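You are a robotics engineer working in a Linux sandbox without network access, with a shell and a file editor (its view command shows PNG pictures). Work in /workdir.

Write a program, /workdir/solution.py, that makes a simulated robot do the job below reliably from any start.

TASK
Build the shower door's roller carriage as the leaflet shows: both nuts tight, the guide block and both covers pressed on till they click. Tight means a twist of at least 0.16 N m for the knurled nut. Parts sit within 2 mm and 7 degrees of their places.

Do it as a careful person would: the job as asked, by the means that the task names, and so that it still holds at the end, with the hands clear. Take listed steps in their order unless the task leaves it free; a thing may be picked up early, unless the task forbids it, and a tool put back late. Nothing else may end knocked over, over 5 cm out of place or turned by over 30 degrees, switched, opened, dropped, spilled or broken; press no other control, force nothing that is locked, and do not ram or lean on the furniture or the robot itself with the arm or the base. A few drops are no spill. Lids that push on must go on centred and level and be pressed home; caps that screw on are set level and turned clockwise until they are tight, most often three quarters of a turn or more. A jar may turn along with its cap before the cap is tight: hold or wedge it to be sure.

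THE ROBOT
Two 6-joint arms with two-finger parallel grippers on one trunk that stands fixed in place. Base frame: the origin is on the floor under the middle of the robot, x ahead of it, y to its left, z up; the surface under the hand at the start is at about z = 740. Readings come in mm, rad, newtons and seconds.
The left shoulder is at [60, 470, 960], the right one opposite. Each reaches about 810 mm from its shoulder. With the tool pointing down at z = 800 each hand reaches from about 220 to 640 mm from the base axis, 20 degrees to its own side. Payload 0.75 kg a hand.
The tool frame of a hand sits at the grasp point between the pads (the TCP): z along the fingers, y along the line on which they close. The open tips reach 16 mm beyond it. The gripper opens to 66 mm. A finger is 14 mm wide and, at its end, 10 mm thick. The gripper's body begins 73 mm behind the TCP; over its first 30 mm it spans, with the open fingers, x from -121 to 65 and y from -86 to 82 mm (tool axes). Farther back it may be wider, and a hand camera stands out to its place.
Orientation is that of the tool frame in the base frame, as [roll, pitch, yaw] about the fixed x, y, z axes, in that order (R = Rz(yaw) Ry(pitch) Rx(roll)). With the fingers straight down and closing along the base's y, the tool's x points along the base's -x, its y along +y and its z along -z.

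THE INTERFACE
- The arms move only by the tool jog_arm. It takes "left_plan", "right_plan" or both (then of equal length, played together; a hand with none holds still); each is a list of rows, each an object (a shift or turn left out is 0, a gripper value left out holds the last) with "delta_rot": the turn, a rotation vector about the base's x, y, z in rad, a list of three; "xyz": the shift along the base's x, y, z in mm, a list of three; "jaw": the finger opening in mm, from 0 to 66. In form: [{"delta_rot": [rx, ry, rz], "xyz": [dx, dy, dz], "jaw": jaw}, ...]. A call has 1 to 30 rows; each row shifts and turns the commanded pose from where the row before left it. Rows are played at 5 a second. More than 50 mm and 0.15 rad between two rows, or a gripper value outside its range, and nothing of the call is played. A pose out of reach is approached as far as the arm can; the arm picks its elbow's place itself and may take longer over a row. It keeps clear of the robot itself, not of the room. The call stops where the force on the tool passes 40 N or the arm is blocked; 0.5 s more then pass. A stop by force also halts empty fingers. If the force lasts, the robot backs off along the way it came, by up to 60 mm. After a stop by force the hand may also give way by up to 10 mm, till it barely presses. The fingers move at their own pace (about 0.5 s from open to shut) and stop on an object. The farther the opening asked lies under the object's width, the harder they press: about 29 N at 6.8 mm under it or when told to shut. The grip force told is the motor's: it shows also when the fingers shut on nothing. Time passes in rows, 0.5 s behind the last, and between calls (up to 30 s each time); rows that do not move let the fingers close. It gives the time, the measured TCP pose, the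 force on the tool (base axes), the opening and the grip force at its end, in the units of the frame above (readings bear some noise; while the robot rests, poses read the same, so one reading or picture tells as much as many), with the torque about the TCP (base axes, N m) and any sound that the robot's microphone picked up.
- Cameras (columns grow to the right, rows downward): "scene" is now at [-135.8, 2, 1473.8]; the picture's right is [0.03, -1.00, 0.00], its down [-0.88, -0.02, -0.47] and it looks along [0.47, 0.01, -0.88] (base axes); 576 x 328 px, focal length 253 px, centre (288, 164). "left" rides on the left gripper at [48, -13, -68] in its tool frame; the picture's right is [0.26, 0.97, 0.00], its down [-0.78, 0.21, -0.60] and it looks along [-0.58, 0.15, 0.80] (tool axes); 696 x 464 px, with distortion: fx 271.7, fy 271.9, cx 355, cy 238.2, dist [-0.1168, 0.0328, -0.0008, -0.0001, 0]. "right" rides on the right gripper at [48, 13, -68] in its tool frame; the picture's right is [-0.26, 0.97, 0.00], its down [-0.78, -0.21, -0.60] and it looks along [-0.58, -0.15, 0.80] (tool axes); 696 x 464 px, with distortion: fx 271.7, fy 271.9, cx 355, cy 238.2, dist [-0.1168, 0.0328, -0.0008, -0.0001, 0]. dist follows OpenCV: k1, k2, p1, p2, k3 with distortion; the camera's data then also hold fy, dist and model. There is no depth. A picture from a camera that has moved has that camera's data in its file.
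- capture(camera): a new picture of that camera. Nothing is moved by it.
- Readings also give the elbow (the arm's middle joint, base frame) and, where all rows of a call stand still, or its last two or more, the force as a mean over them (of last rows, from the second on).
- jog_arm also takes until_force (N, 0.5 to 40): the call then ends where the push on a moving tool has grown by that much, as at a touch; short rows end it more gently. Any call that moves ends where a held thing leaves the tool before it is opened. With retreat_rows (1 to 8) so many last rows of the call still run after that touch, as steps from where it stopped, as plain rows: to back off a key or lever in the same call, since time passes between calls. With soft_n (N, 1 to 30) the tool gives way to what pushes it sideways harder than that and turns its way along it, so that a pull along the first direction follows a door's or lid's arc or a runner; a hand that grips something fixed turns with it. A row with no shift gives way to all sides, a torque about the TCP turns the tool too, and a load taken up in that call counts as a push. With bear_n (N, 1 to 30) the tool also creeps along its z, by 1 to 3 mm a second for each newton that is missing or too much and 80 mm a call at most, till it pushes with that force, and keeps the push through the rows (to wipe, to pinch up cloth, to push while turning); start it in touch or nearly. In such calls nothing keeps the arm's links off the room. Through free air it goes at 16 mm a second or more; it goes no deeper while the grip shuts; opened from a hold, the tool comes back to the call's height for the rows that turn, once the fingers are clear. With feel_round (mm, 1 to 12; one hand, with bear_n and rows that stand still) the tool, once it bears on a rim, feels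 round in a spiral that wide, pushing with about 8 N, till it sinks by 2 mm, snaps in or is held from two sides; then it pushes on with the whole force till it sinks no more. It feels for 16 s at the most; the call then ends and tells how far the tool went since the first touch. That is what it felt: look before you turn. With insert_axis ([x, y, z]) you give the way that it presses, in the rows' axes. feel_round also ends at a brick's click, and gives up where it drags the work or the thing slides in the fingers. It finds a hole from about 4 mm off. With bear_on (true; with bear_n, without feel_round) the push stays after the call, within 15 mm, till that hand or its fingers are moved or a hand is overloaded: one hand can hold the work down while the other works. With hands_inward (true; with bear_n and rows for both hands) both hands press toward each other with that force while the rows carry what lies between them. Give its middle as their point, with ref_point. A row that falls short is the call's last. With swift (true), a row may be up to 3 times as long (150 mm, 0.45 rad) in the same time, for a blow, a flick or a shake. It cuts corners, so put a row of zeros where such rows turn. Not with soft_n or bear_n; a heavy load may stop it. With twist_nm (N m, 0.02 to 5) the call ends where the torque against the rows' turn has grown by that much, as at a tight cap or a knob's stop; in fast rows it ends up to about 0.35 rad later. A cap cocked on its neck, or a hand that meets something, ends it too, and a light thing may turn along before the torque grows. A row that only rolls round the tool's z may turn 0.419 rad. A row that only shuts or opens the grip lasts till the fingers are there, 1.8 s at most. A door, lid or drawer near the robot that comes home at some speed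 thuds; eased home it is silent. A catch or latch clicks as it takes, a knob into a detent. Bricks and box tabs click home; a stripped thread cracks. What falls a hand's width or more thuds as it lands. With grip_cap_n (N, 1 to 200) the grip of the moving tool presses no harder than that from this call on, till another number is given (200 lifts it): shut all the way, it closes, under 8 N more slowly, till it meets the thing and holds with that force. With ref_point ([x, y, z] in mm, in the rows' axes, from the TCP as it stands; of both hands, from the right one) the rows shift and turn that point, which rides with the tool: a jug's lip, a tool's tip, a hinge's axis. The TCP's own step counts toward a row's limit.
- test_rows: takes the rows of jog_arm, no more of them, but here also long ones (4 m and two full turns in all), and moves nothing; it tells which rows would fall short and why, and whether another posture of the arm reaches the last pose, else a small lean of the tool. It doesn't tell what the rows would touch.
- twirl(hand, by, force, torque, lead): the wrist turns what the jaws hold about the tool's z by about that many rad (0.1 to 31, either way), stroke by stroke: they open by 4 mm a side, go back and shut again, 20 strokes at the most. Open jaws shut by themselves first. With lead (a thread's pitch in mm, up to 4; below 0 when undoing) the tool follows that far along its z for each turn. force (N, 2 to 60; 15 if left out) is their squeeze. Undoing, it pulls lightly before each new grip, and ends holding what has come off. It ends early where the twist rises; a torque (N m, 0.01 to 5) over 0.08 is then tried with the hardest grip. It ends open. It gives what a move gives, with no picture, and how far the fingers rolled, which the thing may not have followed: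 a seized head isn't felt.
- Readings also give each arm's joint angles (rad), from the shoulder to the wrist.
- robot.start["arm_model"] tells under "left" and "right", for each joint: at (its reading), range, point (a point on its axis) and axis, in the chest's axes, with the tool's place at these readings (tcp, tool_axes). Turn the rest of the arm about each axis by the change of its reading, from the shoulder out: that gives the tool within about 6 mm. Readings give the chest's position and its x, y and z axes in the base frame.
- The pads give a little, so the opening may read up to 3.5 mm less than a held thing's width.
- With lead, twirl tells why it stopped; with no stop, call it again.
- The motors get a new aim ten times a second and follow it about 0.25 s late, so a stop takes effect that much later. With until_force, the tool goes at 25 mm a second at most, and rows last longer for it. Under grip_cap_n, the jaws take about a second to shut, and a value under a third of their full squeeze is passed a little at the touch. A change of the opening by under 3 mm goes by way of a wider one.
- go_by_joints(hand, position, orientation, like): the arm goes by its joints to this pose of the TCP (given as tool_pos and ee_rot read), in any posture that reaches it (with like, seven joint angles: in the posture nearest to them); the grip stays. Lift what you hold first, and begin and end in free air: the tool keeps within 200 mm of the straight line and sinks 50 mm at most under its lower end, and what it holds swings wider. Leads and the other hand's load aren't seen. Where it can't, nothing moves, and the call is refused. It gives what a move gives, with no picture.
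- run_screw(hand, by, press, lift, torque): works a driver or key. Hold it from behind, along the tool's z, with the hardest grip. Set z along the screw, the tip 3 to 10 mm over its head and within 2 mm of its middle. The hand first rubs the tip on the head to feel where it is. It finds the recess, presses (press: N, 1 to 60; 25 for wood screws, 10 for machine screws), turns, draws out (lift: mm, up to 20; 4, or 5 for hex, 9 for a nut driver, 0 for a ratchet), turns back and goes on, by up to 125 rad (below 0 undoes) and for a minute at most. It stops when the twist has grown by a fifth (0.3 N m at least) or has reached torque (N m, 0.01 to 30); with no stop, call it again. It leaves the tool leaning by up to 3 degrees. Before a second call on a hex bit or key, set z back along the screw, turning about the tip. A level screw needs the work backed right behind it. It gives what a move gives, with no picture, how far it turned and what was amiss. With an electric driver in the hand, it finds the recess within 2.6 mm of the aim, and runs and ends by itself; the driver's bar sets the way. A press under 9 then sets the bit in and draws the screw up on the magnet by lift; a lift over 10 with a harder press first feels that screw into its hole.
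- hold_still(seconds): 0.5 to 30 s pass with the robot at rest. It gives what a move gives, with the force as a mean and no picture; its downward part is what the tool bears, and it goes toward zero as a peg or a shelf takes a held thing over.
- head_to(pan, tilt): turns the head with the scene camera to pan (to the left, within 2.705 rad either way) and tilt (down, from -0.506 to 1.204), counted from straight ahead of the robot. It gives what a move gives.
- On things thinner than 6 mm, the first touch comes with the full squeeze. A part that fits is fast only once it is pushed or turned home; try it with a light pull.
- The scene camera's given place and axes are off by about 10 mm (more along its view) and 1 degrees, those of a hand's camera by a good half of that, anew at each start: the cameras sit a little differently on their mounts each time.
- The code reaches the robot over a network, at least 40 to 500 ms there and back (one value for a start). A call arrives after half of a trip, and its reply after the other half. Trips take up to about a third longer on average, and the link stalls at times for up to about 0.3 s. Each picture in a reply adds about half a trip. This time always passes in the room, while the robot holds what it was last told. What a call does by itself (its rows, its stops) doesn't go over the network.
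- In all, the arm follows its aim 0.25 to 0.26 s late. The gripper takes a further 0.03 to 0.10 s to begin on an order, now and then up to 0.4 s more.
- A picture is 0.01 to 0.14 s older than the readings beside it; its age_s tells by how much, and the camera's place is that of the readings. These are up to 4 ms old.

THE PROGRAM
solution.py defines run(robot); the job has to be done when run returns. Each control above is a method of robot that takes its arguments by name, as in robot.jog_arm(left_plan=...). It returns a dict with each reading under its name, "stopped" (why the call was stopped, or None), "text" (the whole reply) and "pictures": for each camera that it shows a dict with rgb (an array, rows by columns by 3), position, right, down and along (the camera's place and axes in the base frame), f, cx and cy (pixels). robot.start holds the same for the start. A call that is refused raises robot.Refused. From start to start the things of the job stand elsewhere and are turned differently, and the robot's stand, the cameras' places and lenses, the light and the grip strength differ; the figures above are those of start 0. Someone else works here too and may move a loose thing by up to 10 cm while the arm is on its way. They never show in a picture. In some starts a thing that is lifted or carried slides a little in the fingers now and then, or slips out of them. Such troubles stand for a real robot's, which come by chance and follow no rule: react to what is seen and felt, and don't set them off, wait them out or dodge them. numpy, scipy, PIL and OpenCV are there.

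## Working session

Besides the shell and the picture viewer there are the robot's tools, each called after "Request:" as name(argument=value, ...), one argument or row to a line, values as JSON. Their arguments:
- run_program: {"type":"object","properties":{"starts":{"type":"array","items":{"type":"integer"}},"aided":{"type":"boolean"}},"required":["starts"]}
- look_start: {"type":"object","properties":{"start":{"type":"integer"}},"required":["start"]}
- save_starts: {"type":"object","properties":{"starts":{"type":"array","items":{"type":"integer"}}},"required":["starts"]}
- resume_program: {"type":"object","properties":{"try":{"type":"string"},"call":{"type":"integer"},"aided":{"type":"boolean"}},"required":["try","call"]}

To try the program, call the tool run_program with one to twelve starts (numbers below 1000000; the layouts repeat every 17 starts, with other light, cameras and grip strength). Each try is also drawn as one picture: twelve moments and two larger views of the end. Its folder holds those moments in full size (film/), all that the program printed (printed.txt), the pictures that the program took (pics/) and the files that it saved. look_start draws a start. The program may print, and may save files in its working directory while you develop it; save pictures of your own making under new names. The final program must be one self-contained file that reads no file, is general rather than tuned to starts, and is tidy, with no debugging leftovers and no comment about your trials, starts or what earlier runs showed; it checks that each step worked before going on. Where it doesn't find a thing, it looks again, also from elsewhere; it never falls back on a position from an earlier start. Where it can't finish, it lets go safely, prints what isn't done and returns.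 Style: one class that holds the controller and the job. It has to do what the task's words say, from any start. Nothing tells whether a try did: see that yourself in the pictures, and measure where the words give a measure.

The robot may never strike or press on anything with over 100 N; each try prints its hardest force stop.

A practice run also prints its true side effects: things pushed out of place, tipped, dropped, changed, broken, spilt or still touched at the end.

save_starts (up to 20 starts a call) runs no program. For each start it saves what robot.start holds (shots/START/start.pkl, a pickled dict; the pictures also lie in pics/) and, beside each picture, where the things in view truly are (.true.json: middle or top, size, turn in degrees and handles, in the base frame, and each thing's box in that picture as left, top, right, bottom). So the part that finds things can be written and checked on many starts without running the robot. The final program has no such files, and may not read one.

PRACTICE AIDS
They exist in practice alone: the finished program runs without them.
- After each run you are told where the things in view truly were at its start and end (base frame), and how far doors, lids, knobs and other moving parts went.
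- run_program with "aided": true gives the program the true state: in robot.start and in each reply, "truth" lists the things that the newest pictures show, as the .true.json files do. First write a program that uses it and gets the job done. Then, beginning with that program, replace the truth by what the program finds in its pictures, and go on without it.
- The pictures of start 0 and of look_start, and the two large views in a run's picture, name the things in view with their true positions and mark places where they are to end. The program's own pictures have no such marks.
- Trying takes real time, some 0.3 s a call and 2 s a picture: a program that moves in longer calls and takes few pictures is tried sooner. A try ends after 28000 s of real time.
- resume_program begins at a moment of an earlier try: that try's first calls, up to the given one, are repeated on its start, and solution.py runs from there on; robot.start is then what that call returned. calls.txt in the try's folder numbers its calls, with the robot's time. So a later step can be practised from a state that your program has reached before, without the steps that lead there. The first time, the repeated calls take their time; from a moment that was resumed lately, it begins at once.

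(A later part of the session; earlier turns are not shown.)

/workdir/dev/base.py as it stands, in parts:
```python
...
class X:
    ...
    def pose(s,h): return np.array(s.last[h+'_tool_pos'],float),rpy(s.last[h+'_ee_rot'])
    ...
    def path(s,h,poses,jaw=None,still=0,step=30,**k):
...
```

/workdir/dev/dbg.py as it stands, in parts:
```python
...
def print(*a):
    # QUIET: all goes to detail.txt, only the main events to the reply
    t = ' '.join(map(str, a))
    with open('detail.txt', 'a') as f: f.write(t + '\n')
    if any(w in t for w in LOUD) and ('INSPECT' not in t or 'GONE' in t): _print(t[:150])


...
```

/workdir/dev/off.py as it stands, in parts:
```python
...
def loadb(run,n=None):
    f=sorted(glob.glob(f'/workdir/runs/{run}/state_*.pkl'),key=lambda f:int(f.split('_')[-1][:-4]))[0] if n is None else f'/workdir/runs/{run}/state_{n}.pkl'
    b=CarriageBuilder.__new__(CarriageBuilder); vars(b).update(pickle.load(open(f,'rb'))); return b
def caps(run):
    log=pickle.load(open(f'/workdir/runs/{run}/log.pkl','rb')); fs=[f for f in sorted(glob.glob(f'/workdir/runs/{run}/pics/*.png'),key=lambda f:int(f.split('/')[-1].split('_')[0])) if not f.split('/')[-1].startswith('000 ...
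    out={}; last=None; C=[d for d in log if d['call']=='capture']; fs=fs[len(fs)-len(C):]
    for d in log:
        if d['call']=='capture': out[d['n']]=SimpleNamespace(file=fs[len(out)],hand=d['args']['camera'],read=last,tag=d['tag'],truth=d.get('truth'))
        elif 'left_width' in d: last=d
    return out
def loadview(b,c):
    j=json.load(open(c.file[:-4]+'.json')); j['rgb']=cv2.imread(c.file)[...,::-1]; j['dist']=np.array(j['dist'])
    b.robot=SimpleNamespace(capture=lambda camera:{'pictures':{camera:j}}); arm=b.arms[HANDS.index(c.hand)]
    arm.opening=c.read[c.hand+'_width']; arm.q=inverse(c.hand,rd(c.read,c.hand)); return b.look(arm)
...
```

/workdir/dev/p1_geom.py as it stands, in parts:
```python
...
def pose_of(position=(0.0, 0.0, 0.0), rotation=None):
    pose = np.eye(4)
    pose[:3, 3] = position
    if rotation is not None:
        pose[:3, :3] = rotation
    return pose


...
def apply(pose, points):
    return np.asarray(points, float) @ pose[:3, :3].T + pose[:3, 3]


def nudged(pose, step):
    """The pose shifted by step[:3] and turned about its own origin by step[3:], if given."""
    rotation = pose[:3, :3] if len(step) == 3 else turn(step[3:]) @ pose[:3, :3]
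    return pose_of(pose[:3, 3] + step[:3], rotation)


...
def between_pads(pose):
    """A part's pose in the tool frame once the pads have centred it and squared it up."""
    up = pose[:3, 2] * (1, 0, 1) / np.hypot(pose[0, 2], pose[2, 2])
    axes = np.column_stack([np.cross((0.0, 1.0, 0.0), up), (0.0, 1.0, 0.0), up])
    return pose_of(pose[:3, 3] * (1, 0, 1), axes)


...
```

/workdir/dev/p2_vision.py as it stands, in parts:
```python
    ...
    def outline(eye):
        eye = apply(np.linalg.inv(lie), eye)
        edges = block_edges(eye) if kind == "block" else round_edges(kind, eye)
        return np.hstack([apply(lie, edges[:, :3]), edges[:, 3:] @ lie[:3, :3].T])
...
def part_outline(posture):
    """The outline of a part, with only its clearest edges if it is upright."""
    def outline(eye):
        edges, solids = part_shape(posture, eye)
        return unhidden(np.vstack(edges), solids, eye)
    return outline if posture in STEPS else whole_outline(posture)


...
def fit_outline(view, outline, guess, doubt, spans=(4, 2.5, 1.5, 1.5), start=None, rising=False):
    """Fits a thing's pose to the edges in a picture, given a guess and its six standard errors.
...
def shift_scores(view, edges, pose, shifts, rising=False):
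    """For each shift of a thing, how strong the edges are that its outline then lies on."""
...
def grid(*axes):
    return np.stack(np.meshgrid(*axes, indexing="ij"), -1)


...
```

```bash
cd /workdir/runs; grep -h "tighten" 027_*/detail.txt | cut -c1-220 | sed 's/np.float64//g' | head -80; grep -h "enter" 027_*/detail.txt | awk '{print $3,$4,$5}' | sort | awk '{a[$1" "$2]=a[$1" "$2]" "$3} END{for(k in a) print k,a[k]}'; grep -c . 027_*/detail.txt | head -1; grep -h "INSPECT" 027_*/detail.txt | awk '{print $3,$4,$6,$9,$11}' | sort | uniq -c
```

```text
[305]   tighten False [0.01, -0.01, 0.05, 0.02, 0.06, 0.08, 0.11] nut rel 327.0
[335]   tighten True [0.4, 0.38] nut rel 107.0
[347]   tighten True [0.36, 0.3, 0.17, 0.12, 0.25, 0.52] nut rel 107.0
[470]   tighten True [0.24, 0.33, 0.32, 0.32, 0.17, 0.11, 0.27] nut rel 164.0
[483]   tighten True [0.21, 0.2, 0.18, 0.39, 0.3, 0.37] nut rel 164.0
[324]   tighten False [0.11, 0.12, 0.08, 0.14, 0.09, 0.07, 0.11] nut rel 222.0
[342]   tighten True [0.23, 0.3, 0.38, 0.36] nut rel 42.0
[355]   tighten True [0.34, 0.29, 0.18, 0.24, 0.42] nut rel 42.0
[458]   tighten True [0.24, 0.26, 0.21, 0.15, 0.32, 0.34, 0.47] nut rel 21.0
[473]   tighten True [0.23, 0.34, 0.25, 0.25, 0.19, 0.2, 0.45] nut rel 21.0
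[380]   tighten True [0.27, 0.09, 0.17, 0.33, 0.38, 0.41] nut rel 105.0
[389]   tighten True [0.15, 0.34, 0.36] nut rel 103.0
[509]   tighten True [0.22, 0.08, 0.29, 0.37, 0.4] nut rel 77.0
[523]   tighten True [0.33, 0.23, 0.21, 0.19, 0.22, 0.42, 0.36] nut rel 73.0
[343]   tighten True [0.38, 0.25, 0.19, 0.09, 0.08, 0.28, 0.36] nut rel 109.0
[357]   tighten True [0.26, 0.21, 0.11, 0.22, 0.3, 0.26, 0.19] nut rel 109.0
[462]   tighten True [0.14, 0.3, 0.36, 0.35] nut rel 156.0
[476]   tighten True [0.31, 0.25, 0.13, 0.09, 0.19, 0.32, 0.3] nut rel 156.0
[381]   tighten True [0.27, 0.43, 0.44] nut rel 346.0
[391]   tighten True [0.11, 0.3, 0.4, 0.35] nut rel 346.0
[513]   tighten True [0.25, 0.36, 0.41] nut rel 127.0
[524]   tighten True [0.02, 0.1, 0.38, 0.35] nut rel 127.0
[360]   tighten True [0.25, 0.19, 0.18, 0.05, 0.3, 0.27, 0.38] nut rel 188.0
[374]   tighten True [0.25, 0.25, 0.2, 0.18, 0.08, 0.18, 0.39] nut rel 188.0
[479]   tighten True [0.28, 0.33, 0.26, 0.23, 0.18, 0.16, 0.32] nut rel 269.0
[492]   tighten True [0.03, 0.24, 0.33, 0.25, 0.17, 0.16, 0.24] nut rel 270.0
[337]   tighten True [0.19, 0.22, 0.34, 0.34] nut rel 108.0
[351]   tighten True [0.08, 0.05, 0.03, 0.27, 0.33, 0.24, 0.12] nut rel 107.0
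[471]   tighten True [0.3, 0.35, 0.38] nut rel 95.0
[485]   tighten True [0.15, 0.35, 0.16, 0.13, 0.04, 0.01, 0.31] nut rel 93.0
[414]   tighten True [0.17, 0.31, 0.39, 0.46] nut rel 336.0
[426]   tighten True [0.27, 0.22, 0.17, 0.39, 0.39] nut rel 337.0
[548]   tighten True [0.31, 0.32, 0.46, 0.35] nut rel 218.0
[559]   tighten True [0.12, 0.27, 0.51, 0.38] nut rel 218.0
[323]   tighten False [0.05, 0.02, 0.09, 0.04, 0.06, 0.02, 0.04] nut rel 62.0
[357]   tighten True [0.25, 0.28, 0.35, 0.31, 0.22, 0.19, 0.1] nut rel 208.0
[373]   tighten True [0.16, 0.33, 0.33, 0.35, 0.18, 0.18, 0.52] nut rel 208.0
[502]   tighten True [0.29, 0.31, 0.56, 0.41] nut rel 0.0
[517]   tighten True [0.29, 0.45, 0.22, 0.19, 0.04, 0.24, 0.43] nut rel 1.0
[345]   tighten False [0.09, 0.11, 0.1, 0.07, 0.04, 0.08, 0.09] nut rel 196.0
[396]   tighten True [0.17, 0.26, 0.35, 0.23, 0.26, 0.18, 0.21] nut rel 291.0
[410]   tighten True [0.14, 0.13, 0.29, 0.15, 0.25, 0.09, 0.14] nut rel 291.0
[537]   tighten True [0.18, 0.33, 0.35, 0.24, 0.02, 0.18, 0.12] nut rel 6.0
[551]   tighten False [0.2, 0.16, 0.13, 0.11, 0.08, 0.12, 0.38] nut rel 6.0
[560]   tighten False [0.31, 0.11, 0.14, -0.01, 0.06, 0.12, 0.13] nut rel 5.0
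[600]   tighten True [0.33, 0.25, 0.11, 0.25, 0.38, 0.3, 0.2] nut rel 6.0
[615]   tighten True [0.03, 0.17, 0.26, 0.13, 0.13, 0.23, 0.19] nut rel 6.0
[424]   tighten True [0.26, 0.36, 0.41] nut rel 152.0
[438]   tighten True [0.22, 0.14, 0.13, 0.18, 0.3, 0.27, 0.29] nut rel 149.0
[562]   tighten True [0.18, 0.29, 0.36, 0.23, 0.25, 0.34] nut rel 10.0
[577]   tighten True [0.23, 0.11, 0.09, 0.33, 0.17, 0.22, 0.17] nut rel 10.0
[347]   tighten True [0.24, 0.26, 0.14, 0.15, 0.08, 0.28, 0.35] nut rel 254.0
[363]   tighten True [0.05, 0.05, 0.29, 0.33, 0.19, 0.19, 0.05] nut rel 253.0
[432]   tighten False [0.09, 0.06, 0.07, 0.12, 0.11, 0.04, 0.09] nut rel 306.0
[490]   tighten True [0.29, 0.39, 0.22, 0.2, 0.14, 0.14, 0.32] nut rel 100.0
[504]   tighten True [0.23, 0.21, 0.19, 0.03, 0.24, 0.37, 0.46] nut rel 95.0
wheel True  1 1 1 1 2 2 2 2 2 3 3 3 3 3 3 4 4 4 4 4 4 4 4 6
ring True  1 1 2 2 2 2 2 2 2 2 2 3 3 3 3 3 3 3 3 4 4 4 4 4
bearing True  1 1 1 1 1 2 2 2 2 2 2 2 2 3 3 3 3 3 3 3 3 4 4 4
nut True  1 1 1 1 1 1 2 2 2 2 2 2 3 3 3 3 3 3 3 3 4 4 5 7
cover True  1 1 1 1 1 1 1 13 19 2 2 2 2 2 3 3 4 4 4 5 6 6 8 9
block True  1 1 2 2 2 2 2 3 3 4 4 4
027_start100/detail.txt:294
     24 bearing True True there 1
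     12 block True True there 1
     24 cover True True there 1
      1 nut False False there 7
     24 nut True True there 1
     24 ring True True there 1
     24 wheel True True there 1
```

```bash
cd /workdir/runs; for f in $(grep -lE "enter cover True (13|19|9|8)$" 027_*/detail.txt); do echo == $f; grep -B19 -A4 -E "enter cover True (13|19)$" $f | cut -c1-200; done; grep -h "held" 027_*/detail.txt | grep -v left | grep -v right | awk '{print $3,$4}' | sort | awk '{a[$1]=a[$1]" "substr($2,2)} END{for(k in a) print k,a[k]}' | cut -c1-120
```

```text
== 027_start100/detail.txt
[534] plan cover left [518.8  167.98] yaw 0.00 lean 0.00 gap 37.0 -> (52.0, 0.0) yaw 1.83 gap 14.2
[536] spot cover True m0.85 s1.00 [-0.83  0.89 -0.01] in tool [ 0.08  0.76 58.19]
[539] spot cover True m0.73 s1.00 [ 0.04 -0.01  0.  ] in tool [ 4.85  1.17 28.01]
[540] settle 1 [ 0.76 -1.93  3.03] -> [ 0.43 -0.76  0.04]
[541] shut True [ 3.33  0.   24.64] tilt 0.4 w 33.9 g 24.1
[544] held cover m0.87 [ 5.49  0.16 22.38] [ 2.16  0.16 -2.26  0.06 -0.4   0.  ] w 33.9
[544] plate ['m0.74 s0.66', 'm0.74 s0.66'] [-0.05  0.7   0.57  0.36 -0.07 -0.06]
[546] held cover m0.58 [ 5.25  0.21 22.38] [-0.24  0.05  0.01  0.16 -0.18  0.02] w 33.9
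[550]   peck off [-0.49  0.39 -2.51] Fz 9.3 true [0.92 1.04] foot 40 tilt 10 plate [391.0, 41.0] -101.0
[550]   wiggle off [-0.49  0.39 -2.51]
[552]   peck off [ 0.07  0.52 -2.48] Fz 10.4 true [1.92 1.04] foot 40 tilt 10 plate [391.0, 41.0] -101.0
[552]   wiggle off [ 0.07  0.52 -2.48]
[556]   peck off [ 0.85  0.48 -2.23] Fz 9.2 true [1.92 2.04] foot 40 tilt 11 plate [391.0, 41.0] -101.0
[556]   wiggle off [ 0.85  0.48 -2.23]
[560]   peck off [ 0.13 -3.85  2.74] Fz 12.8 true [ 1.92 -1.96] foot 48 tilt 3 plate [391.0, 41.0] -101.0
[560]   wiggle off [ 0.13 -3.85  2.74]
[562]   peck off [-0.03 -2.58  1.6 ] Fz 11.8 true [ 1.92 -0.96] foot 47 tilt 2 plate [391.0, 41.0] -101.0
[562]   wiggle off [-0.03 -2.58  1.6 ]
[565]   peck off [-1.46 -0.75 -6.03] Fz 5.7 true [0.92 1.04] foot 40 tilt 2 plate [391.0, 41.0] -101.0
[565] enter cover True 19
[566] heard: snap
[566]   press 4.0 at [-1.5  -1.18 39.68] Fz 15.0 w 33.9 true [0.92 0.04] foot 39 tilt 0 plate [391.0, 41.0] -101.0
[570] plate ['m0.65 s0.87', 'm0.65 s0.87'] [-0.33 -0.51 -0.01  0.02  0.22 -0.05]
[570] INSPECT cover True -> True foot 38.5 there calls 1 true [0.92 0.04] foot 39 tilt 0 plate [391.0, 41.0] -101.0
== 027_start106/detail.txt
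== 027_start107/detail.txt
== 027_start108/detail.txt
[521] checkpoint ==== cover t=1210.5
[521] plan cover left [560.68 271.68] yaw 0.26 lean 0.00 gap 19.4 -> (52.0, 0.0) yaw 0.52 gap 16.0
[523] spot cover True m0.90 s1.00 [ 0.51 -0.33 -0.  ] in tool [-0.12 -0.85 55.08]
[526] settle 2 [-0.2  -3.22  0.67] -> [-0.71 -2.21 -0.12]
[528] spot cover True m0.85 s1.00 [0.02 0.05 0.01] in tool [ 2.96  1.75 25.24]
[532] settle 4 [-0.29 -1.53  0.26] -> [ 0.4  -0.49  0.64]
[533] shut True [ 3.68  0.   25.42] tilt 0.3 w 34.0 g 26.4
[536] held cover m0.86 [ 3.59  0.46 25.27] [-0.09  0.46 -0.16 -0.29  0.11  0.02] w 34.0
[536] plate ['m0.67 s1.00', 'm0.66 s1.00'] [ 0.83 -0.29 -0.28  0.22 -1.19 -0.19]
[538] held cover m0.50 [ 5.04 -0.5  25.24] [ 1.45 -0.95 -0.02 -0.27  0.04  0.03] w 34.0
[540]   peck off [-0.31 -0.16 -1.18] Fz 12.4 true [ 0.92 -0.04] foot 47 tilt 2 plate [308.0, 173.0] 101.0
[540]   wiggle off [-0.31 -0.16 -1.18]
[542]   peck off [ 0.85  0.39 -0.69] Fz 17.2 true [1.92 0.96] foot 47 tilt 3 plate [308.0, 173.0] 101.0
[542]   wiggle off [ 0.85  0.39 -0.69]
[546]   peck off [-2.45  1.22 -1.5 ] Fz 19.4 true [-1.08  0.96] foot 47 tilt 1 plate [308.0, 173.0] 101.0
[546]   wiggle off [-2.45  1.22 -1.5 ]
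[549]   peck off [ 2.87 -2.23 -3.08] Fz 12.5 true [ 2.92 -2.04] foot 44 tilt 8 plate [308.0, 173.0] 101.0
[549]   wiggle off [ 2.87 -2.23 -3.08]
[551]   peck off [-0.11 -0.63 -5.92] Fz 6.9 true [-0.08 -0.04] foot 41 tilt 10 plate [308.0, 173.0] 101.0
[551] enter cover True 13
[552] heard: snap
[552]   press 4.0 at [-1.2  -0.71 36.37] Fz 19.6 w 34.0 true [-1.08 -1.04] foot 38 tilt 2 plate [308.0, 173.0] 101.0
[556] plate ['m0.57 s0.65', 'm0.58 s0.65'] [-0.08 -0.2  -0.72  0.01 -1.07  0.11]
[556] INSPECT cover True -> True foot 38.5 there calls 1 true [-1.08 -1.04] foot 39 tilt 0 plate [308.0, 173.0] 101.0
wheel  0.50 0.55 0.55 0.55 0.55 0.56 0.57 0.57 0.57 0.58 0.58 0.59 0.59 0.61 0.61 0.61 0.62 0.62 0.62 0.64 0.64 0.65 0.6
nut  0.59 0.66 0.69 0.70 0.71 0.72 0.72 0.72 0.73 0.73 0.74 0.74 0.75 0.76 0.78 0.79 0.80 0.80 0.82 0.82 0.83 0.83 0.83 
block  0.67 0.69 0.71 0.76 0.77 0.78 0.79 0.79 0.82 0.84 0.84 0.84 0.89 0.90 0.91 0.91 0.91 0.91 0.94 0.94 0.97 0.97 1.0
ring  0.58 0.59 0.60 0.60 0.62 0.62 0.64 0.64 0.66 0.66 0.67 0.67 0.67 0.68 0.69 0.70 0.70 0.70 0.70 0.70 0.72 0.72 0.73
bearing  0.70 0.75 0.75 0.75 0.76 0.76 0.76 0.76 0.76 0.76 0.76 0.77 0.77 0.77 0.77 0.77 0.77 0.77 0.78 0.78 0.78 0.78 0
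cover  0.50 0.58 0.62 0.67 0.70 0.71 0.73 0.73 0.75 0.78 0.79 0.79 0.79 0.79 0.79 0.80 0.80 0.80 0.82 0.82 0.82 0.82 0.8
```

```bash
cd /workdir/dev; cat > t23.py <<'E'
import re,glob,sys,numpy as np
for f in sorted(glob.glob(f'/workdir/runs/{sys.argv[1]}*/detail.txt')):
    L=open(f).read().splitlines()
    for i,l in enumerate(L):
        m=re.match(r'\[(\d+)\] held (\w+) m([\d.]+) \[(.*?)\] \[(.*?)\]',l)
        if m:
            d=np.array(m[5].split(),float)
            if abs(d[2])>.6 or abs(d[0])>1.4:
                nxt=[x for x in L[i:] if 'peck off' in x][0]
                print(f.split('/')[-2],m[1],m[2],m[3],d[:3],'|',nxt[:95])
        m=re.match(r'\[(\d+)\] spot (\w+) True m([\d.]+) s[\d.]+ \[(.*?)\]',l)
        if m and abs(float(m[4].split()[2]))>.3: print('   SPOT',f.split('/')[-2],l[:90])
E
python3 t23.py 027; cd ../runs/027_start100; python3 -c "
import cv2,numpy as np
ims=[cv2.imread(f)[150:600,450:950] for f in ['v539_spot.jpg','v544_held.jpg','v546_held.jpg','../027_start108/v528_spot.jpg','../027_start108/v536_held.jpg','../027_start108/v538_held.jpg']]
cv2.imwrite('/tmp/a.png',np.vstack([np.hstack(ims[:3]),np.hstack(ims[3:])]))"
```

```text
   SPOT 027_start100 [55] spot block True m0.95 s1.00 [-0.06 -0.61 -1.51] in tool [ 2.67 -0.51 65.64]
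027_start100 178 wheel 0.68 [-0.73  0.48  1.42] | [184]   peck off [ -0.87  -1.88 -11.28] Fz 2.9 true [ 0.24 -1.51] foot 21 tilt 2 plate [399.0, 
027_start100 239 nut 0.90 [-0.77  0.25  2.17] | [242]   peck off [-0.95 -1.69 -9.55] Fz 4.1 true [ 1.24 -0.51] foot 47 tilt 0 plate [399.0, 48.
027_start100 544 cover 0.87 [ 2.16  0.16 -2.26] | [550]   peck off [-0.49  0.39 -2.51] Fz 9.3 true [0.92 1.04] foot 40 tilt 10 plate [391.0, 41.0
027_start101 246 nut 0.70 [ 1.79 -0.31  0.09] | [252]   peck off [ 2.3  -2.13  1.91] Fz 11.8 true [ 3.03 -2.21] foot 55 tilt 3 plate [343.0, 42
   SPOT 027_start101 [508] spot cover True m0.94 s1.00 [ 0.27 -0.06  0.79] in tool [ 1.39  1.33 21.08]
027_start102 63 block 0.89 [-1.11  0.25  4.67] | [66]   peck off [-0.72  0.42 -7.54] Fz 6.0 true [-1.06 -0.78] foot 16 tilt 2 plate [364.0, -115
027_start102 213 bearing 0.80 [-2.02  0.1  -0.  ] | [217]   peck off [-1.05 -1.25 -8.84] Fz 4.5 true [-1.55 -1.36] foot 47 tilt 1 plate [364.0, -11
027_start102 555 cover 0.89 [-0.03  0.06  9.05] | [559]   peck off [-0.23 -0.35 -4.69] Fz 7.5 true [-0.79 -1.48] foot 43 tilt 2 plate [360.0, -11
   SPOT 027_start102 [570] spot cover True m0.88 s1.00 [ 0.28  0.39 -1.3 ] in tool [ 3.23  0.   25.32]
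   SPOT 027_start103 [107] spot ring True m0.93 s1.00 [-0.27  0.4   1.52] in tool [ 2.61 -0.28 16.92]
   SPOT 027_start103 [132] spot ring True m0.90 s1.00 [-0.72 -0.13  1.26] in tool [ 4.04  0.36 16.63]
   SPOT 027_start104 [56] spot block True m0.92 s1.00 [-0.44  0.14 -2.08] in tool [ 4.78  0.61 68.42]
   SPOT 027_start104 [76] spot ring True m0.93 s1.00 [-1.38 -0.19  1.56] in tool [ 3.32 -0.57 16.98]
   SPOT 027_start104 [221] spot wheel True m0.78 s0.94 [ 0.19  0.56 -0.86] in tool [ 2.99  0.73 18.9 ]
027_start104 296 nut 0.88 [ 0.04 -0.04  3.68] | [299]   peck off [-0.95 -0.77 -7.26] Fz 2.9 true [-0.51  0.24] foot 49 tilt 0 plate [395.0, -50
   SPOT 027_start104 [554] spot cover True m0.88 s1.00 [-0.55 -0.58  1.66] in tool [ 4.29  0.2  22.38]
027_start105 77 block 0.97 [-0.54  0.43  1.55] | [81]   peck off [-1.29 -0.87 -8.56] Fz 4.5 true [-0.88 -0.12] foot 13 tilt 1 plate [289.0, 36.0
027_start106 73 block 0.79 [-5.07 -0.01  0.07] | [79]   peck off [ 0.78  0.18 -7.8 ] Fz 5.3 true [0.88 0.88] foot 15 tilt 2 plate [288.0, 65.0] 
027_start106 132 ring 0.82 [-1.77 -0.15 -0.07] | [137]   peck off [-1.47  1.04 -8.77] Fz 3.7 true [-0.28  0.07] foot 46 tilt 1 plate [288.0, 65.
027_start106 249 nut 0.85 [-0.33  0.16  3.2 ] | [252]   peck off [-1.16  1.   -6.51] Fz 5.1 true [0.72 0.07] foot 50 tilt 0 plate [287.0, 65.0]
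027_start106 523 cover 0.80 [-1.2  -0.29  5.15] | [527]   peck off [ 0.44 -0.05 -2.59] Fz 10.4 true [ 0.19 -2.03] foot 48 tilt 1 plate [283.0, 62
   SPOT 027_start107 [80] spot block True m0.81 s1.00 [ 0.74  0.02 -0.89] in tool [ 9.11  1.55 28.92]
   SPOT 027_start107 [607] spot cover True m0.88 s1.00 [-0.08 -0.01  1.  ] in tool [ 3.68 -0.94 23.43]
027_start108 80 block 0.94 [ 0.29 -0.05  1.61] | [85]   peck off [-0.89  0.5  -6.38] Fz 4.6 true [-2.16  0.06] foot 16 tilt 1 plate [321.0, 155.
   SPOT 027_start108 [95] spot ring True m0.94 s1.00 [-0.61  0.43  0.98] in tool [ 1.86  0.68 15.29]
027_start108 100 ring 0.70 [-1.68  0.23 -0.13] | [104]   peck off [-0.22  0.77 -4.44] Fz 4.5 true [-0.8   0.27] foot 51 tilt 0 plate [320.0, 156
   SPOT 027_start108 [208] spot wheel True m0.77 s1.00 [-0.32 -0.9  -1.52] in tool [ 3.76 -6.48 50.11]
   SPOT 027_start108 [383] spot nut True m0.91 s1.00 [-1.24 -0.51  2.48] in tool [ 4.48 -0.67 17.42]
027_start108 538 cover 0.50 [ 1.45 -0.95 -0.02] | [540]   peck off [-0.31 -0.16 -1.18] Fz 12.4 true [ 0.92 -0.04] foot 47 tilt 2 plate [308.0, 17
   SPOT 027_start109 [78] spot block True m0.83 s1.00 [ 0.07 -0.13 -0.68] in tool [ 0.23 -2.01 26.15]
   SPOT 027_start110 [115] spot ring True m0.93 s1.00 [-0.38  0.21  1.27] in tool [ 1.78 -0.03 17.83]
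   SPOT 027_start110 [130] spot ring True m0.96 s1.00 [-0.62  0.27  1.23] in tool [ 0.23 -0.13 15.46]
   SPOT 027_start110 [156] spot ring True m0.91 s1.00 [-0.5   0.27  1.51] in tool [ 4.92 -0.03 19.07]
   SPOT 027_start110 [167] spot ring True m0.94 s1.00 [0.9  0.53 2.14] in tool [ 1.72  0.2  48.58]
   SPOT 027_start110 [586] spot cover True m0.88 s1.00 [-0.28  0.5   0.72] in tool [ 2.59 -1.02 25.69]
   SPOT 027_start110 [617] spot cover True m0.92 s1.00 [-0.23 -0.31  0.98] in tool [ 2.05 -0.89 23.31]
   SPOT 027_start111 [59] spot block True m0.89 s1.00 [ 0.61  0.12 -1.48] in tool [ 5.95 -1.41 30.84]
   SPOT 027_start111 [76] spot ring True m0.91 s1.00 [-0.56  0.46  2.99] in tool [-3.42 -0.07 39.77]
   SPOT 027_start111 [98] spot ring True m0.93 s1.00 [-1.03  0.17  3.54] in tool [ 1.55 -4.62 44.38]
   SPOT 027_start111 [370] spot nut True m0.90 s1.00 [-1.27  0.68  4.11] in tool [-2.4   7.96 45.18]
   SPOT 027_start111 [388] spot nut True m0.91 s1.00 [-0.74  0.51  2.74] in tool [ 4.86 -1.55 18.99]
   SPOT 027_start111 [513] spot cover True m0.81 s1.00 [-0.5   0.76  2.1 ] in tool [ 1.99  0.12 22.5 ]
```

View /tmp/a.png

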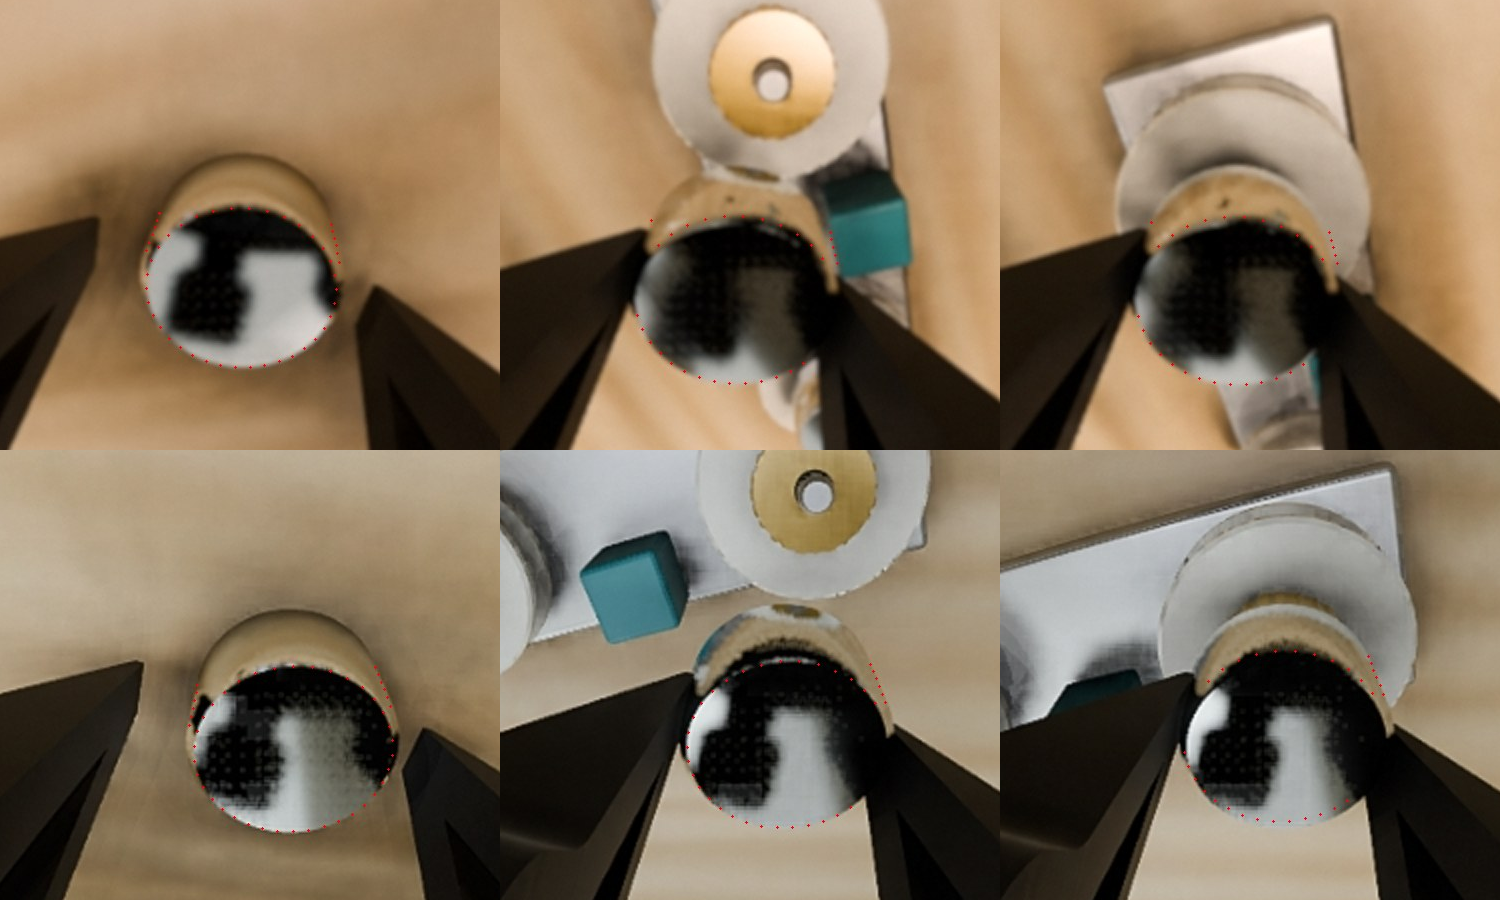

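```bash
cd /workdir/dev; export OMP_NUM_THREADS=1; cat > t24.py <<'E'
from off import *
import re,os
for run in sorted(os.path.basename(os.path.dirname(d)) for d in glob.glob('/workdir/runs/027*/pics')):
    b=loadb(run); C=caps(run); b.arms[0].held=b.arms[1].held=None
    for l in open(f'/workdir/runs/{run}/detail.txt'):
        m=re.match(r'\[(\d+)\] held (\w+) m([\d.]+) \[(.*?)\] \[(.*?)\]',l)
        if not m or m[2] not in sys.argv[1:]: continue
        v=loadview(b,C[int(m[1])]); k=m[2]; p=np.array(m[4].split(),float); d=np.array(m[5].split(),float)
        tool=b.tool(v.arm); guess=between_pads(pose_of(p-d[:3],tool[:3,:3].T)); guess[1,3]=(p-d[:3])[1]
        guess[:3,:3]=[[-1,0,0],[0,1,0],[0,0,-1]]
        local=SimpleNamespace(**{**vars(v),'pose':np.linalg.inv(tool)@v.pose}); outline=part_outline(k)
        shifts = grid(np.arange(-4.0, 4.1, 0.5), [-0.5, 0.0, 0.5], np.arange(-3.0, 6.1, 0.5)).reshape(-1, 3)
        scores = shift_scores(local, outline(apply(np.linalg.inv(guess), local.pose[:3, 3])), guess, shifts)
        start = nudged(guess, shifts[np.argmax(scores * (1 - 0.01 * np.linalg.norm(shifts, axis=1)))])
        F=[fit_outline(local,outline,guess,(2,.5,z,.005,.005,.02),sp,st) for z,sp,st in ((.1,(2,1.5,1.5),guess),(.1,(4,3,2,2),start),(2,(4,3,2,2),start))]
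        if k=='cover' or np.abs(F[0].pose-F[1].pose).max()>.3: print(run[4:],m[1],k,' | '.join('%.2f %s'%(f.match,(f.pose-guess)[:3,3].round(1)) for f in F))
E
python3 t24.py cover ring nut wheel block bearing
```

```text
start100 239 nut 0.60 [0.4 0.3 0.1] | 0.72 [0.6 0.7 0.1] | 0.90 [-0.8  0.2  2.2]
start100 511 cover 0.79 [-0.4  0.2  0. ] | 0.79 [-0.4  0.2  0. ] | 0.79 [-0.4  0.2  0.1]
start100 513 cover 0.69 [ 0.2 -0.  -0. ] | 0.71 [ 0.2 -0.  -0.1] | 0.68 [ 0.9 -0.1 -0.9]
start100 544 cover 0.74 [-0.   0.3  0.1] | 0.39 [ 1.1  0.7 -0.2] | 0.84 [ 2.2  0.1 -2.3]
start100 546 cover 0.55 [-0.1  0.1 -0. ] | 0.55 [-0.1  0.1 -0. ] | 0.74 [-2.2  0.1  2.3]
start101 246 nut 0.17 [0.  0.4 0. ] | 0.67 [ 1.8 -0.3  0.1] | 0.79 [ 1.2 -0.1  1.2]
start101 489 cover 0.78 [-0.   0.1  0. ] | 0.88 [-0.1  0.2  0.1] | 0.88 [-0.5  0.4  0.7]
start101 491 cover 0.69 [-0.1  0.   0. ] | 0.81 [-0. -0.  0.] | 0.75 [ 0.2 -0.2 -0.3]
start101 515 cover 0.91 [-0.3 -0.2 -0.1] | 0.88 [-0.2 -0.2 -0.1] | 0.91 [ 0.  -0.1 -0.4]
start101 517 cover 0.91 [ 0.   0.  -0.1] | 0.88 [ 0.   0.  -0.1] | 0.88 [ 0.1  0.1 -0.2]
start102 63 block 0.52 [0.  0.5 0. ] | 0.30 [0.5 1.2 0.1] | 0.83 [-1.1  0.2  4.7]
start102 213 bearing 0.23 [-0.1 -0.1 -0. ] | 0.80 [-2.   0.1 -0. ] | 0.80 [-1.9  0.1 -0.1]
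start102 555 cover 0.26 [ 0.3  0.2 -0. ] | 0.44 [3.  2.8 0. ] | 0.76 [0.5 0.4 8.3]
start102 557 cover 0.83 [-0.1 -0.   0. ] | 0.77 [-0. -0.  0.] | 0.77 [-0.1 -0.   0. ]
start102 590 cover 0.82 [-0.5 -0.2 -0.2] | 0.85 [-0.4 -0.2 -0.2] | 0.88 [-0.  -0.  -0.9]
start102 592 cover 0.85 [ 0.2  0.1 -0.1] | 0.88 [ 0.2  0.  -0.2] | 0.88 [ 0.4  0.2 -0.6]
start103 491 cover 0.90 [ 0.6  0.3 -0.1] | 0.83 [ 0.5  0.3 -0.1] | 0.86 [ 0.7  0.3 -0.4]
start103 493 cover 0.76 [ 0.1 -0.1 -0. ] | 0.77 [ 0.1 -0.1 -0.1] | 0.69 [ 1.2 -0.3 -1.4]
start103 508 cover 0.76 [-0.6  0.2 -0.1] | 0.84 [-0.8  0.4 -0.1] | 0.82 [-0.1  0.2 -1. ]
start103 510 cover 0.79 [ 0.  -0.  -0.1] | 0.82 [ 0.1 -0.1 -0.1] | 0.76 [ 0.6 -0.2 -0.9]
start104 80 ring 0.43 [-1. -0. -0.] | 0.82 [-1.3  0.4  0. ] | 0.82 [-1.3  0.4  0. ]
start104 225 wheel 0.54 [-0.5  0.5 -0. ] | 0.55 [-0.8  0.4 -0. ] | 0.58 [-0.6  0.5 -0.3]
start104 296 nut 0.26 [ 0.1 -0.3 -0. ] | 0.64 [2.6 0.7 0.1] | 0.88 [-0.  -0.   3.7]
start104 538 cover 0.94 [-0.1 -0.  -0.1] | 0.94 [-0.1 -0.  -0.1] | 0.90 [ 0.3  0.1 -0.5]
start104 540 cover 0.84 [ 0.1 -0.  -0.1] | 0.84 [ 0.1 -0.1 -0.1] | 0.90 [ 0.8  0.  -0.9]
start104 559 cover 0.82 [-0.9  0.1 -0.1] | 0.79 [-1.   0.1 -0.1] | 0.79 [-0.7  0.1 -0.3]
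start104 561 cover 0.97 [ 0.2 -0.1 -0.1] | 0.94 [ 0.2 -0.1 -0.1] | 0.94 [ 0.7 -0.  -0.7]
start105 508 cover 0.88 [-0.5  0.1 -0.1] | 0.85 [-0.5  0.1 -0.1] | 0.85 [-0.2  0.  -0.5]
start105 510 cover 0.76 [-0.1 -0.  -0. ] | 0.68 [ 0.  -0.1 -0.1] | 0.71 [ 0.3 -0.2 -0.5]
start105 531 cover 0.64 [-0.9  0.2 -0.1] | 0.94 [-1.1  0.1  0. ] | 0.94 [-1.2  0.1  0.1]
start105 533 cover 0.91 [-0.  0.  0.] | 0.91 [-0.  0.  0.] | 0.91 [-0.1 -0.   0.1]
start106 73 block 0.28 [-0.5 -0.  -0. ] | 0.79 [-5.  -0.   0.1] | 0.76 [-5.3  0.   0.5]
start106 197 wheel 0.51 [0.4 0.4 0.3] | 0.67 [1.2 0.  0.1] | 0.70 [0.9 0.  0.3]
start106 249 nut 0.29 [ 1.1 -0.1  0. ] | 0.36 [ 2.  -0.5  0.1] | 0.83 [-0.6  0.2  3.4]
start106 500 cover 0.97 [0.  0.  0.1] | 0.97 [0.  0.  0.1] | 0.94 [-0.3  0.2  0.5]
start106 502 cover 0.90 [-0.1  0.   0.1] | 0.90 [-0.1  0.   0.1] | 0.94 [-0.5  0.2  0.5]
start106 523 cover 0.45 [ 0.3  0.1 -0. ] | 0.45 [ 0.4  0.1 -0. ] | 0.80 [-1.2 -0.3  5.2]
start106 525 cover 0.74 [-0.1  0.1  0. ] | 0.74 [-0.1  0.   0. ] | 0.69 [-0.   0.1 -0. ]
start107 572 cover 0.76 [0.2 0.2 0. ] | 0.82 [0.1 0.3 0.1] | 0.85 [-0.7  0.3  1. ]
start107 574 cover 0.76 [-0. -0.  0.] | 0.76 [-0.1  0.   0. ] | 0.76 [-0.1  0.   0.2]
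start107 611 cover 0.70 [0.7 0.3 0. ] | 0.67 [0.7 0.3 0.1] | 0.70 [0.5 0.3 0.3]
start107 613 cover 0.91 [-0.1  0.   0.1] | 0.91 [-0.1  0.   0. ] | 0.91 [-0.1  0.   0.1]
start108 80 block 0.55 [ 0.2  0.1 -0. ] | 0.84 [ 1.2 -0.7  0.1] | 0.94 [ 0.3 -0.1  1.5]
start108 100 ring 0.19 [-0.9 -0.2  0. ] | 0.72 [-1.7  0.2 -0.1] | 0.83 [-0.7 -0.1 -1.8]
start108 536 cover 0.89 [-0.2  0.4 -0.1] | 0.86 [-0.2  0.5 -0.1] | 0.80 [ 0.4  0.2 -0.8]
start108 538 cover 0.83 [ 0.  -0.  -0.1] | 0.80 [ 0.1 -0.  -0.1] | 0.77 [ 0.4 -0.2 -0.6]
start108 581 cover 0.97 [0.2 0.3 0.1] | 0.94 [0.2 0.3 0.1] | 0.94 [-0.   0.4  0.4]
start108 583 cover 0.86 [-0.1  0.   0.1] | 0.68 [-0. -0.  0.] | 0.67 [ 0.3 -0.3 -0.3]
start109 224 wheel 0.54 [0.1 0.2 0.1] | 0.57 [ 1.1  0.1 -0.2] | 0.62 [ 1.6 -0.  -0.9]
start109 628 cover 0.61 [-0.4  0.1 -0.1] | 0.67 [-0.3  0.1 -0.1] | 0.71 [ 0.5 -0.  -1.4]
start109 630 cover 0.76 [-0.   0.1 -0.1] | 0.73 [ 0.   0.  -0.1] | 0.71 [ 0.6 -0.1 -1.1]
start109 662 cover 0.88 [ 0.   0.3 -0. ] | 0.88 [ 0.1  0.3 -0. ] | 0.88 [ 0.1  0.3 -0. ]
start109 664 cover 1.00 [ 0.1  0.1 -0. ] | 0.94 [ 0.1  0.1 -0. ] | 1.00 [ 0.3  0.1 -0.3]
start110 590 cover 0.88 [-0.7  0.4 -0.2] | 0.88 [-0.7  0.5 -0.2] | 0.76 [-0.5  0.3 -0.6]
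start110 592 cover 0.85 [ 0.  -0.1 -0.1] | 0.85 [-0.  -0.  -0.1] | 0.85 [ 0.1 -0.1 -0.3]
start110 621 cover 0.94 [0.6 0.3 0. ] | 0.92 [ 0.6  0.3 -0. ] | 0.92 [ 0.7  0.3 -0.1]
start110 623 cover 0.94 [0. 0. 0.] | 0.94 [0.1 0.  0. ] | 0.94 [0. 0. 0.]
start111 519 cover 0.80 [-0.   0.2  0. ] | 0.80 [-0.1  0.2  0. ] | 0.79 [-0.1  0.2  0. ]
start111 521 cover 0.82 [ 0.2  0.2 -0.1] | 0.82 [ 0.2  0.2 -0.1] | 0.79 [ 0.5  0.1 -0.4]
start111 560 cover 0.88 [ 0.3 -0.1  0.1] | 0.82 [ 0.3 -0.1  0.1] | 0.82 [ 0.  -0.2  0.5]
start111 562 cover 0.88 [0.  0.  0.1] | 0.88 [0.1 0.1 0. ] | 0.85 [-0.1 -0.   0.2]
```

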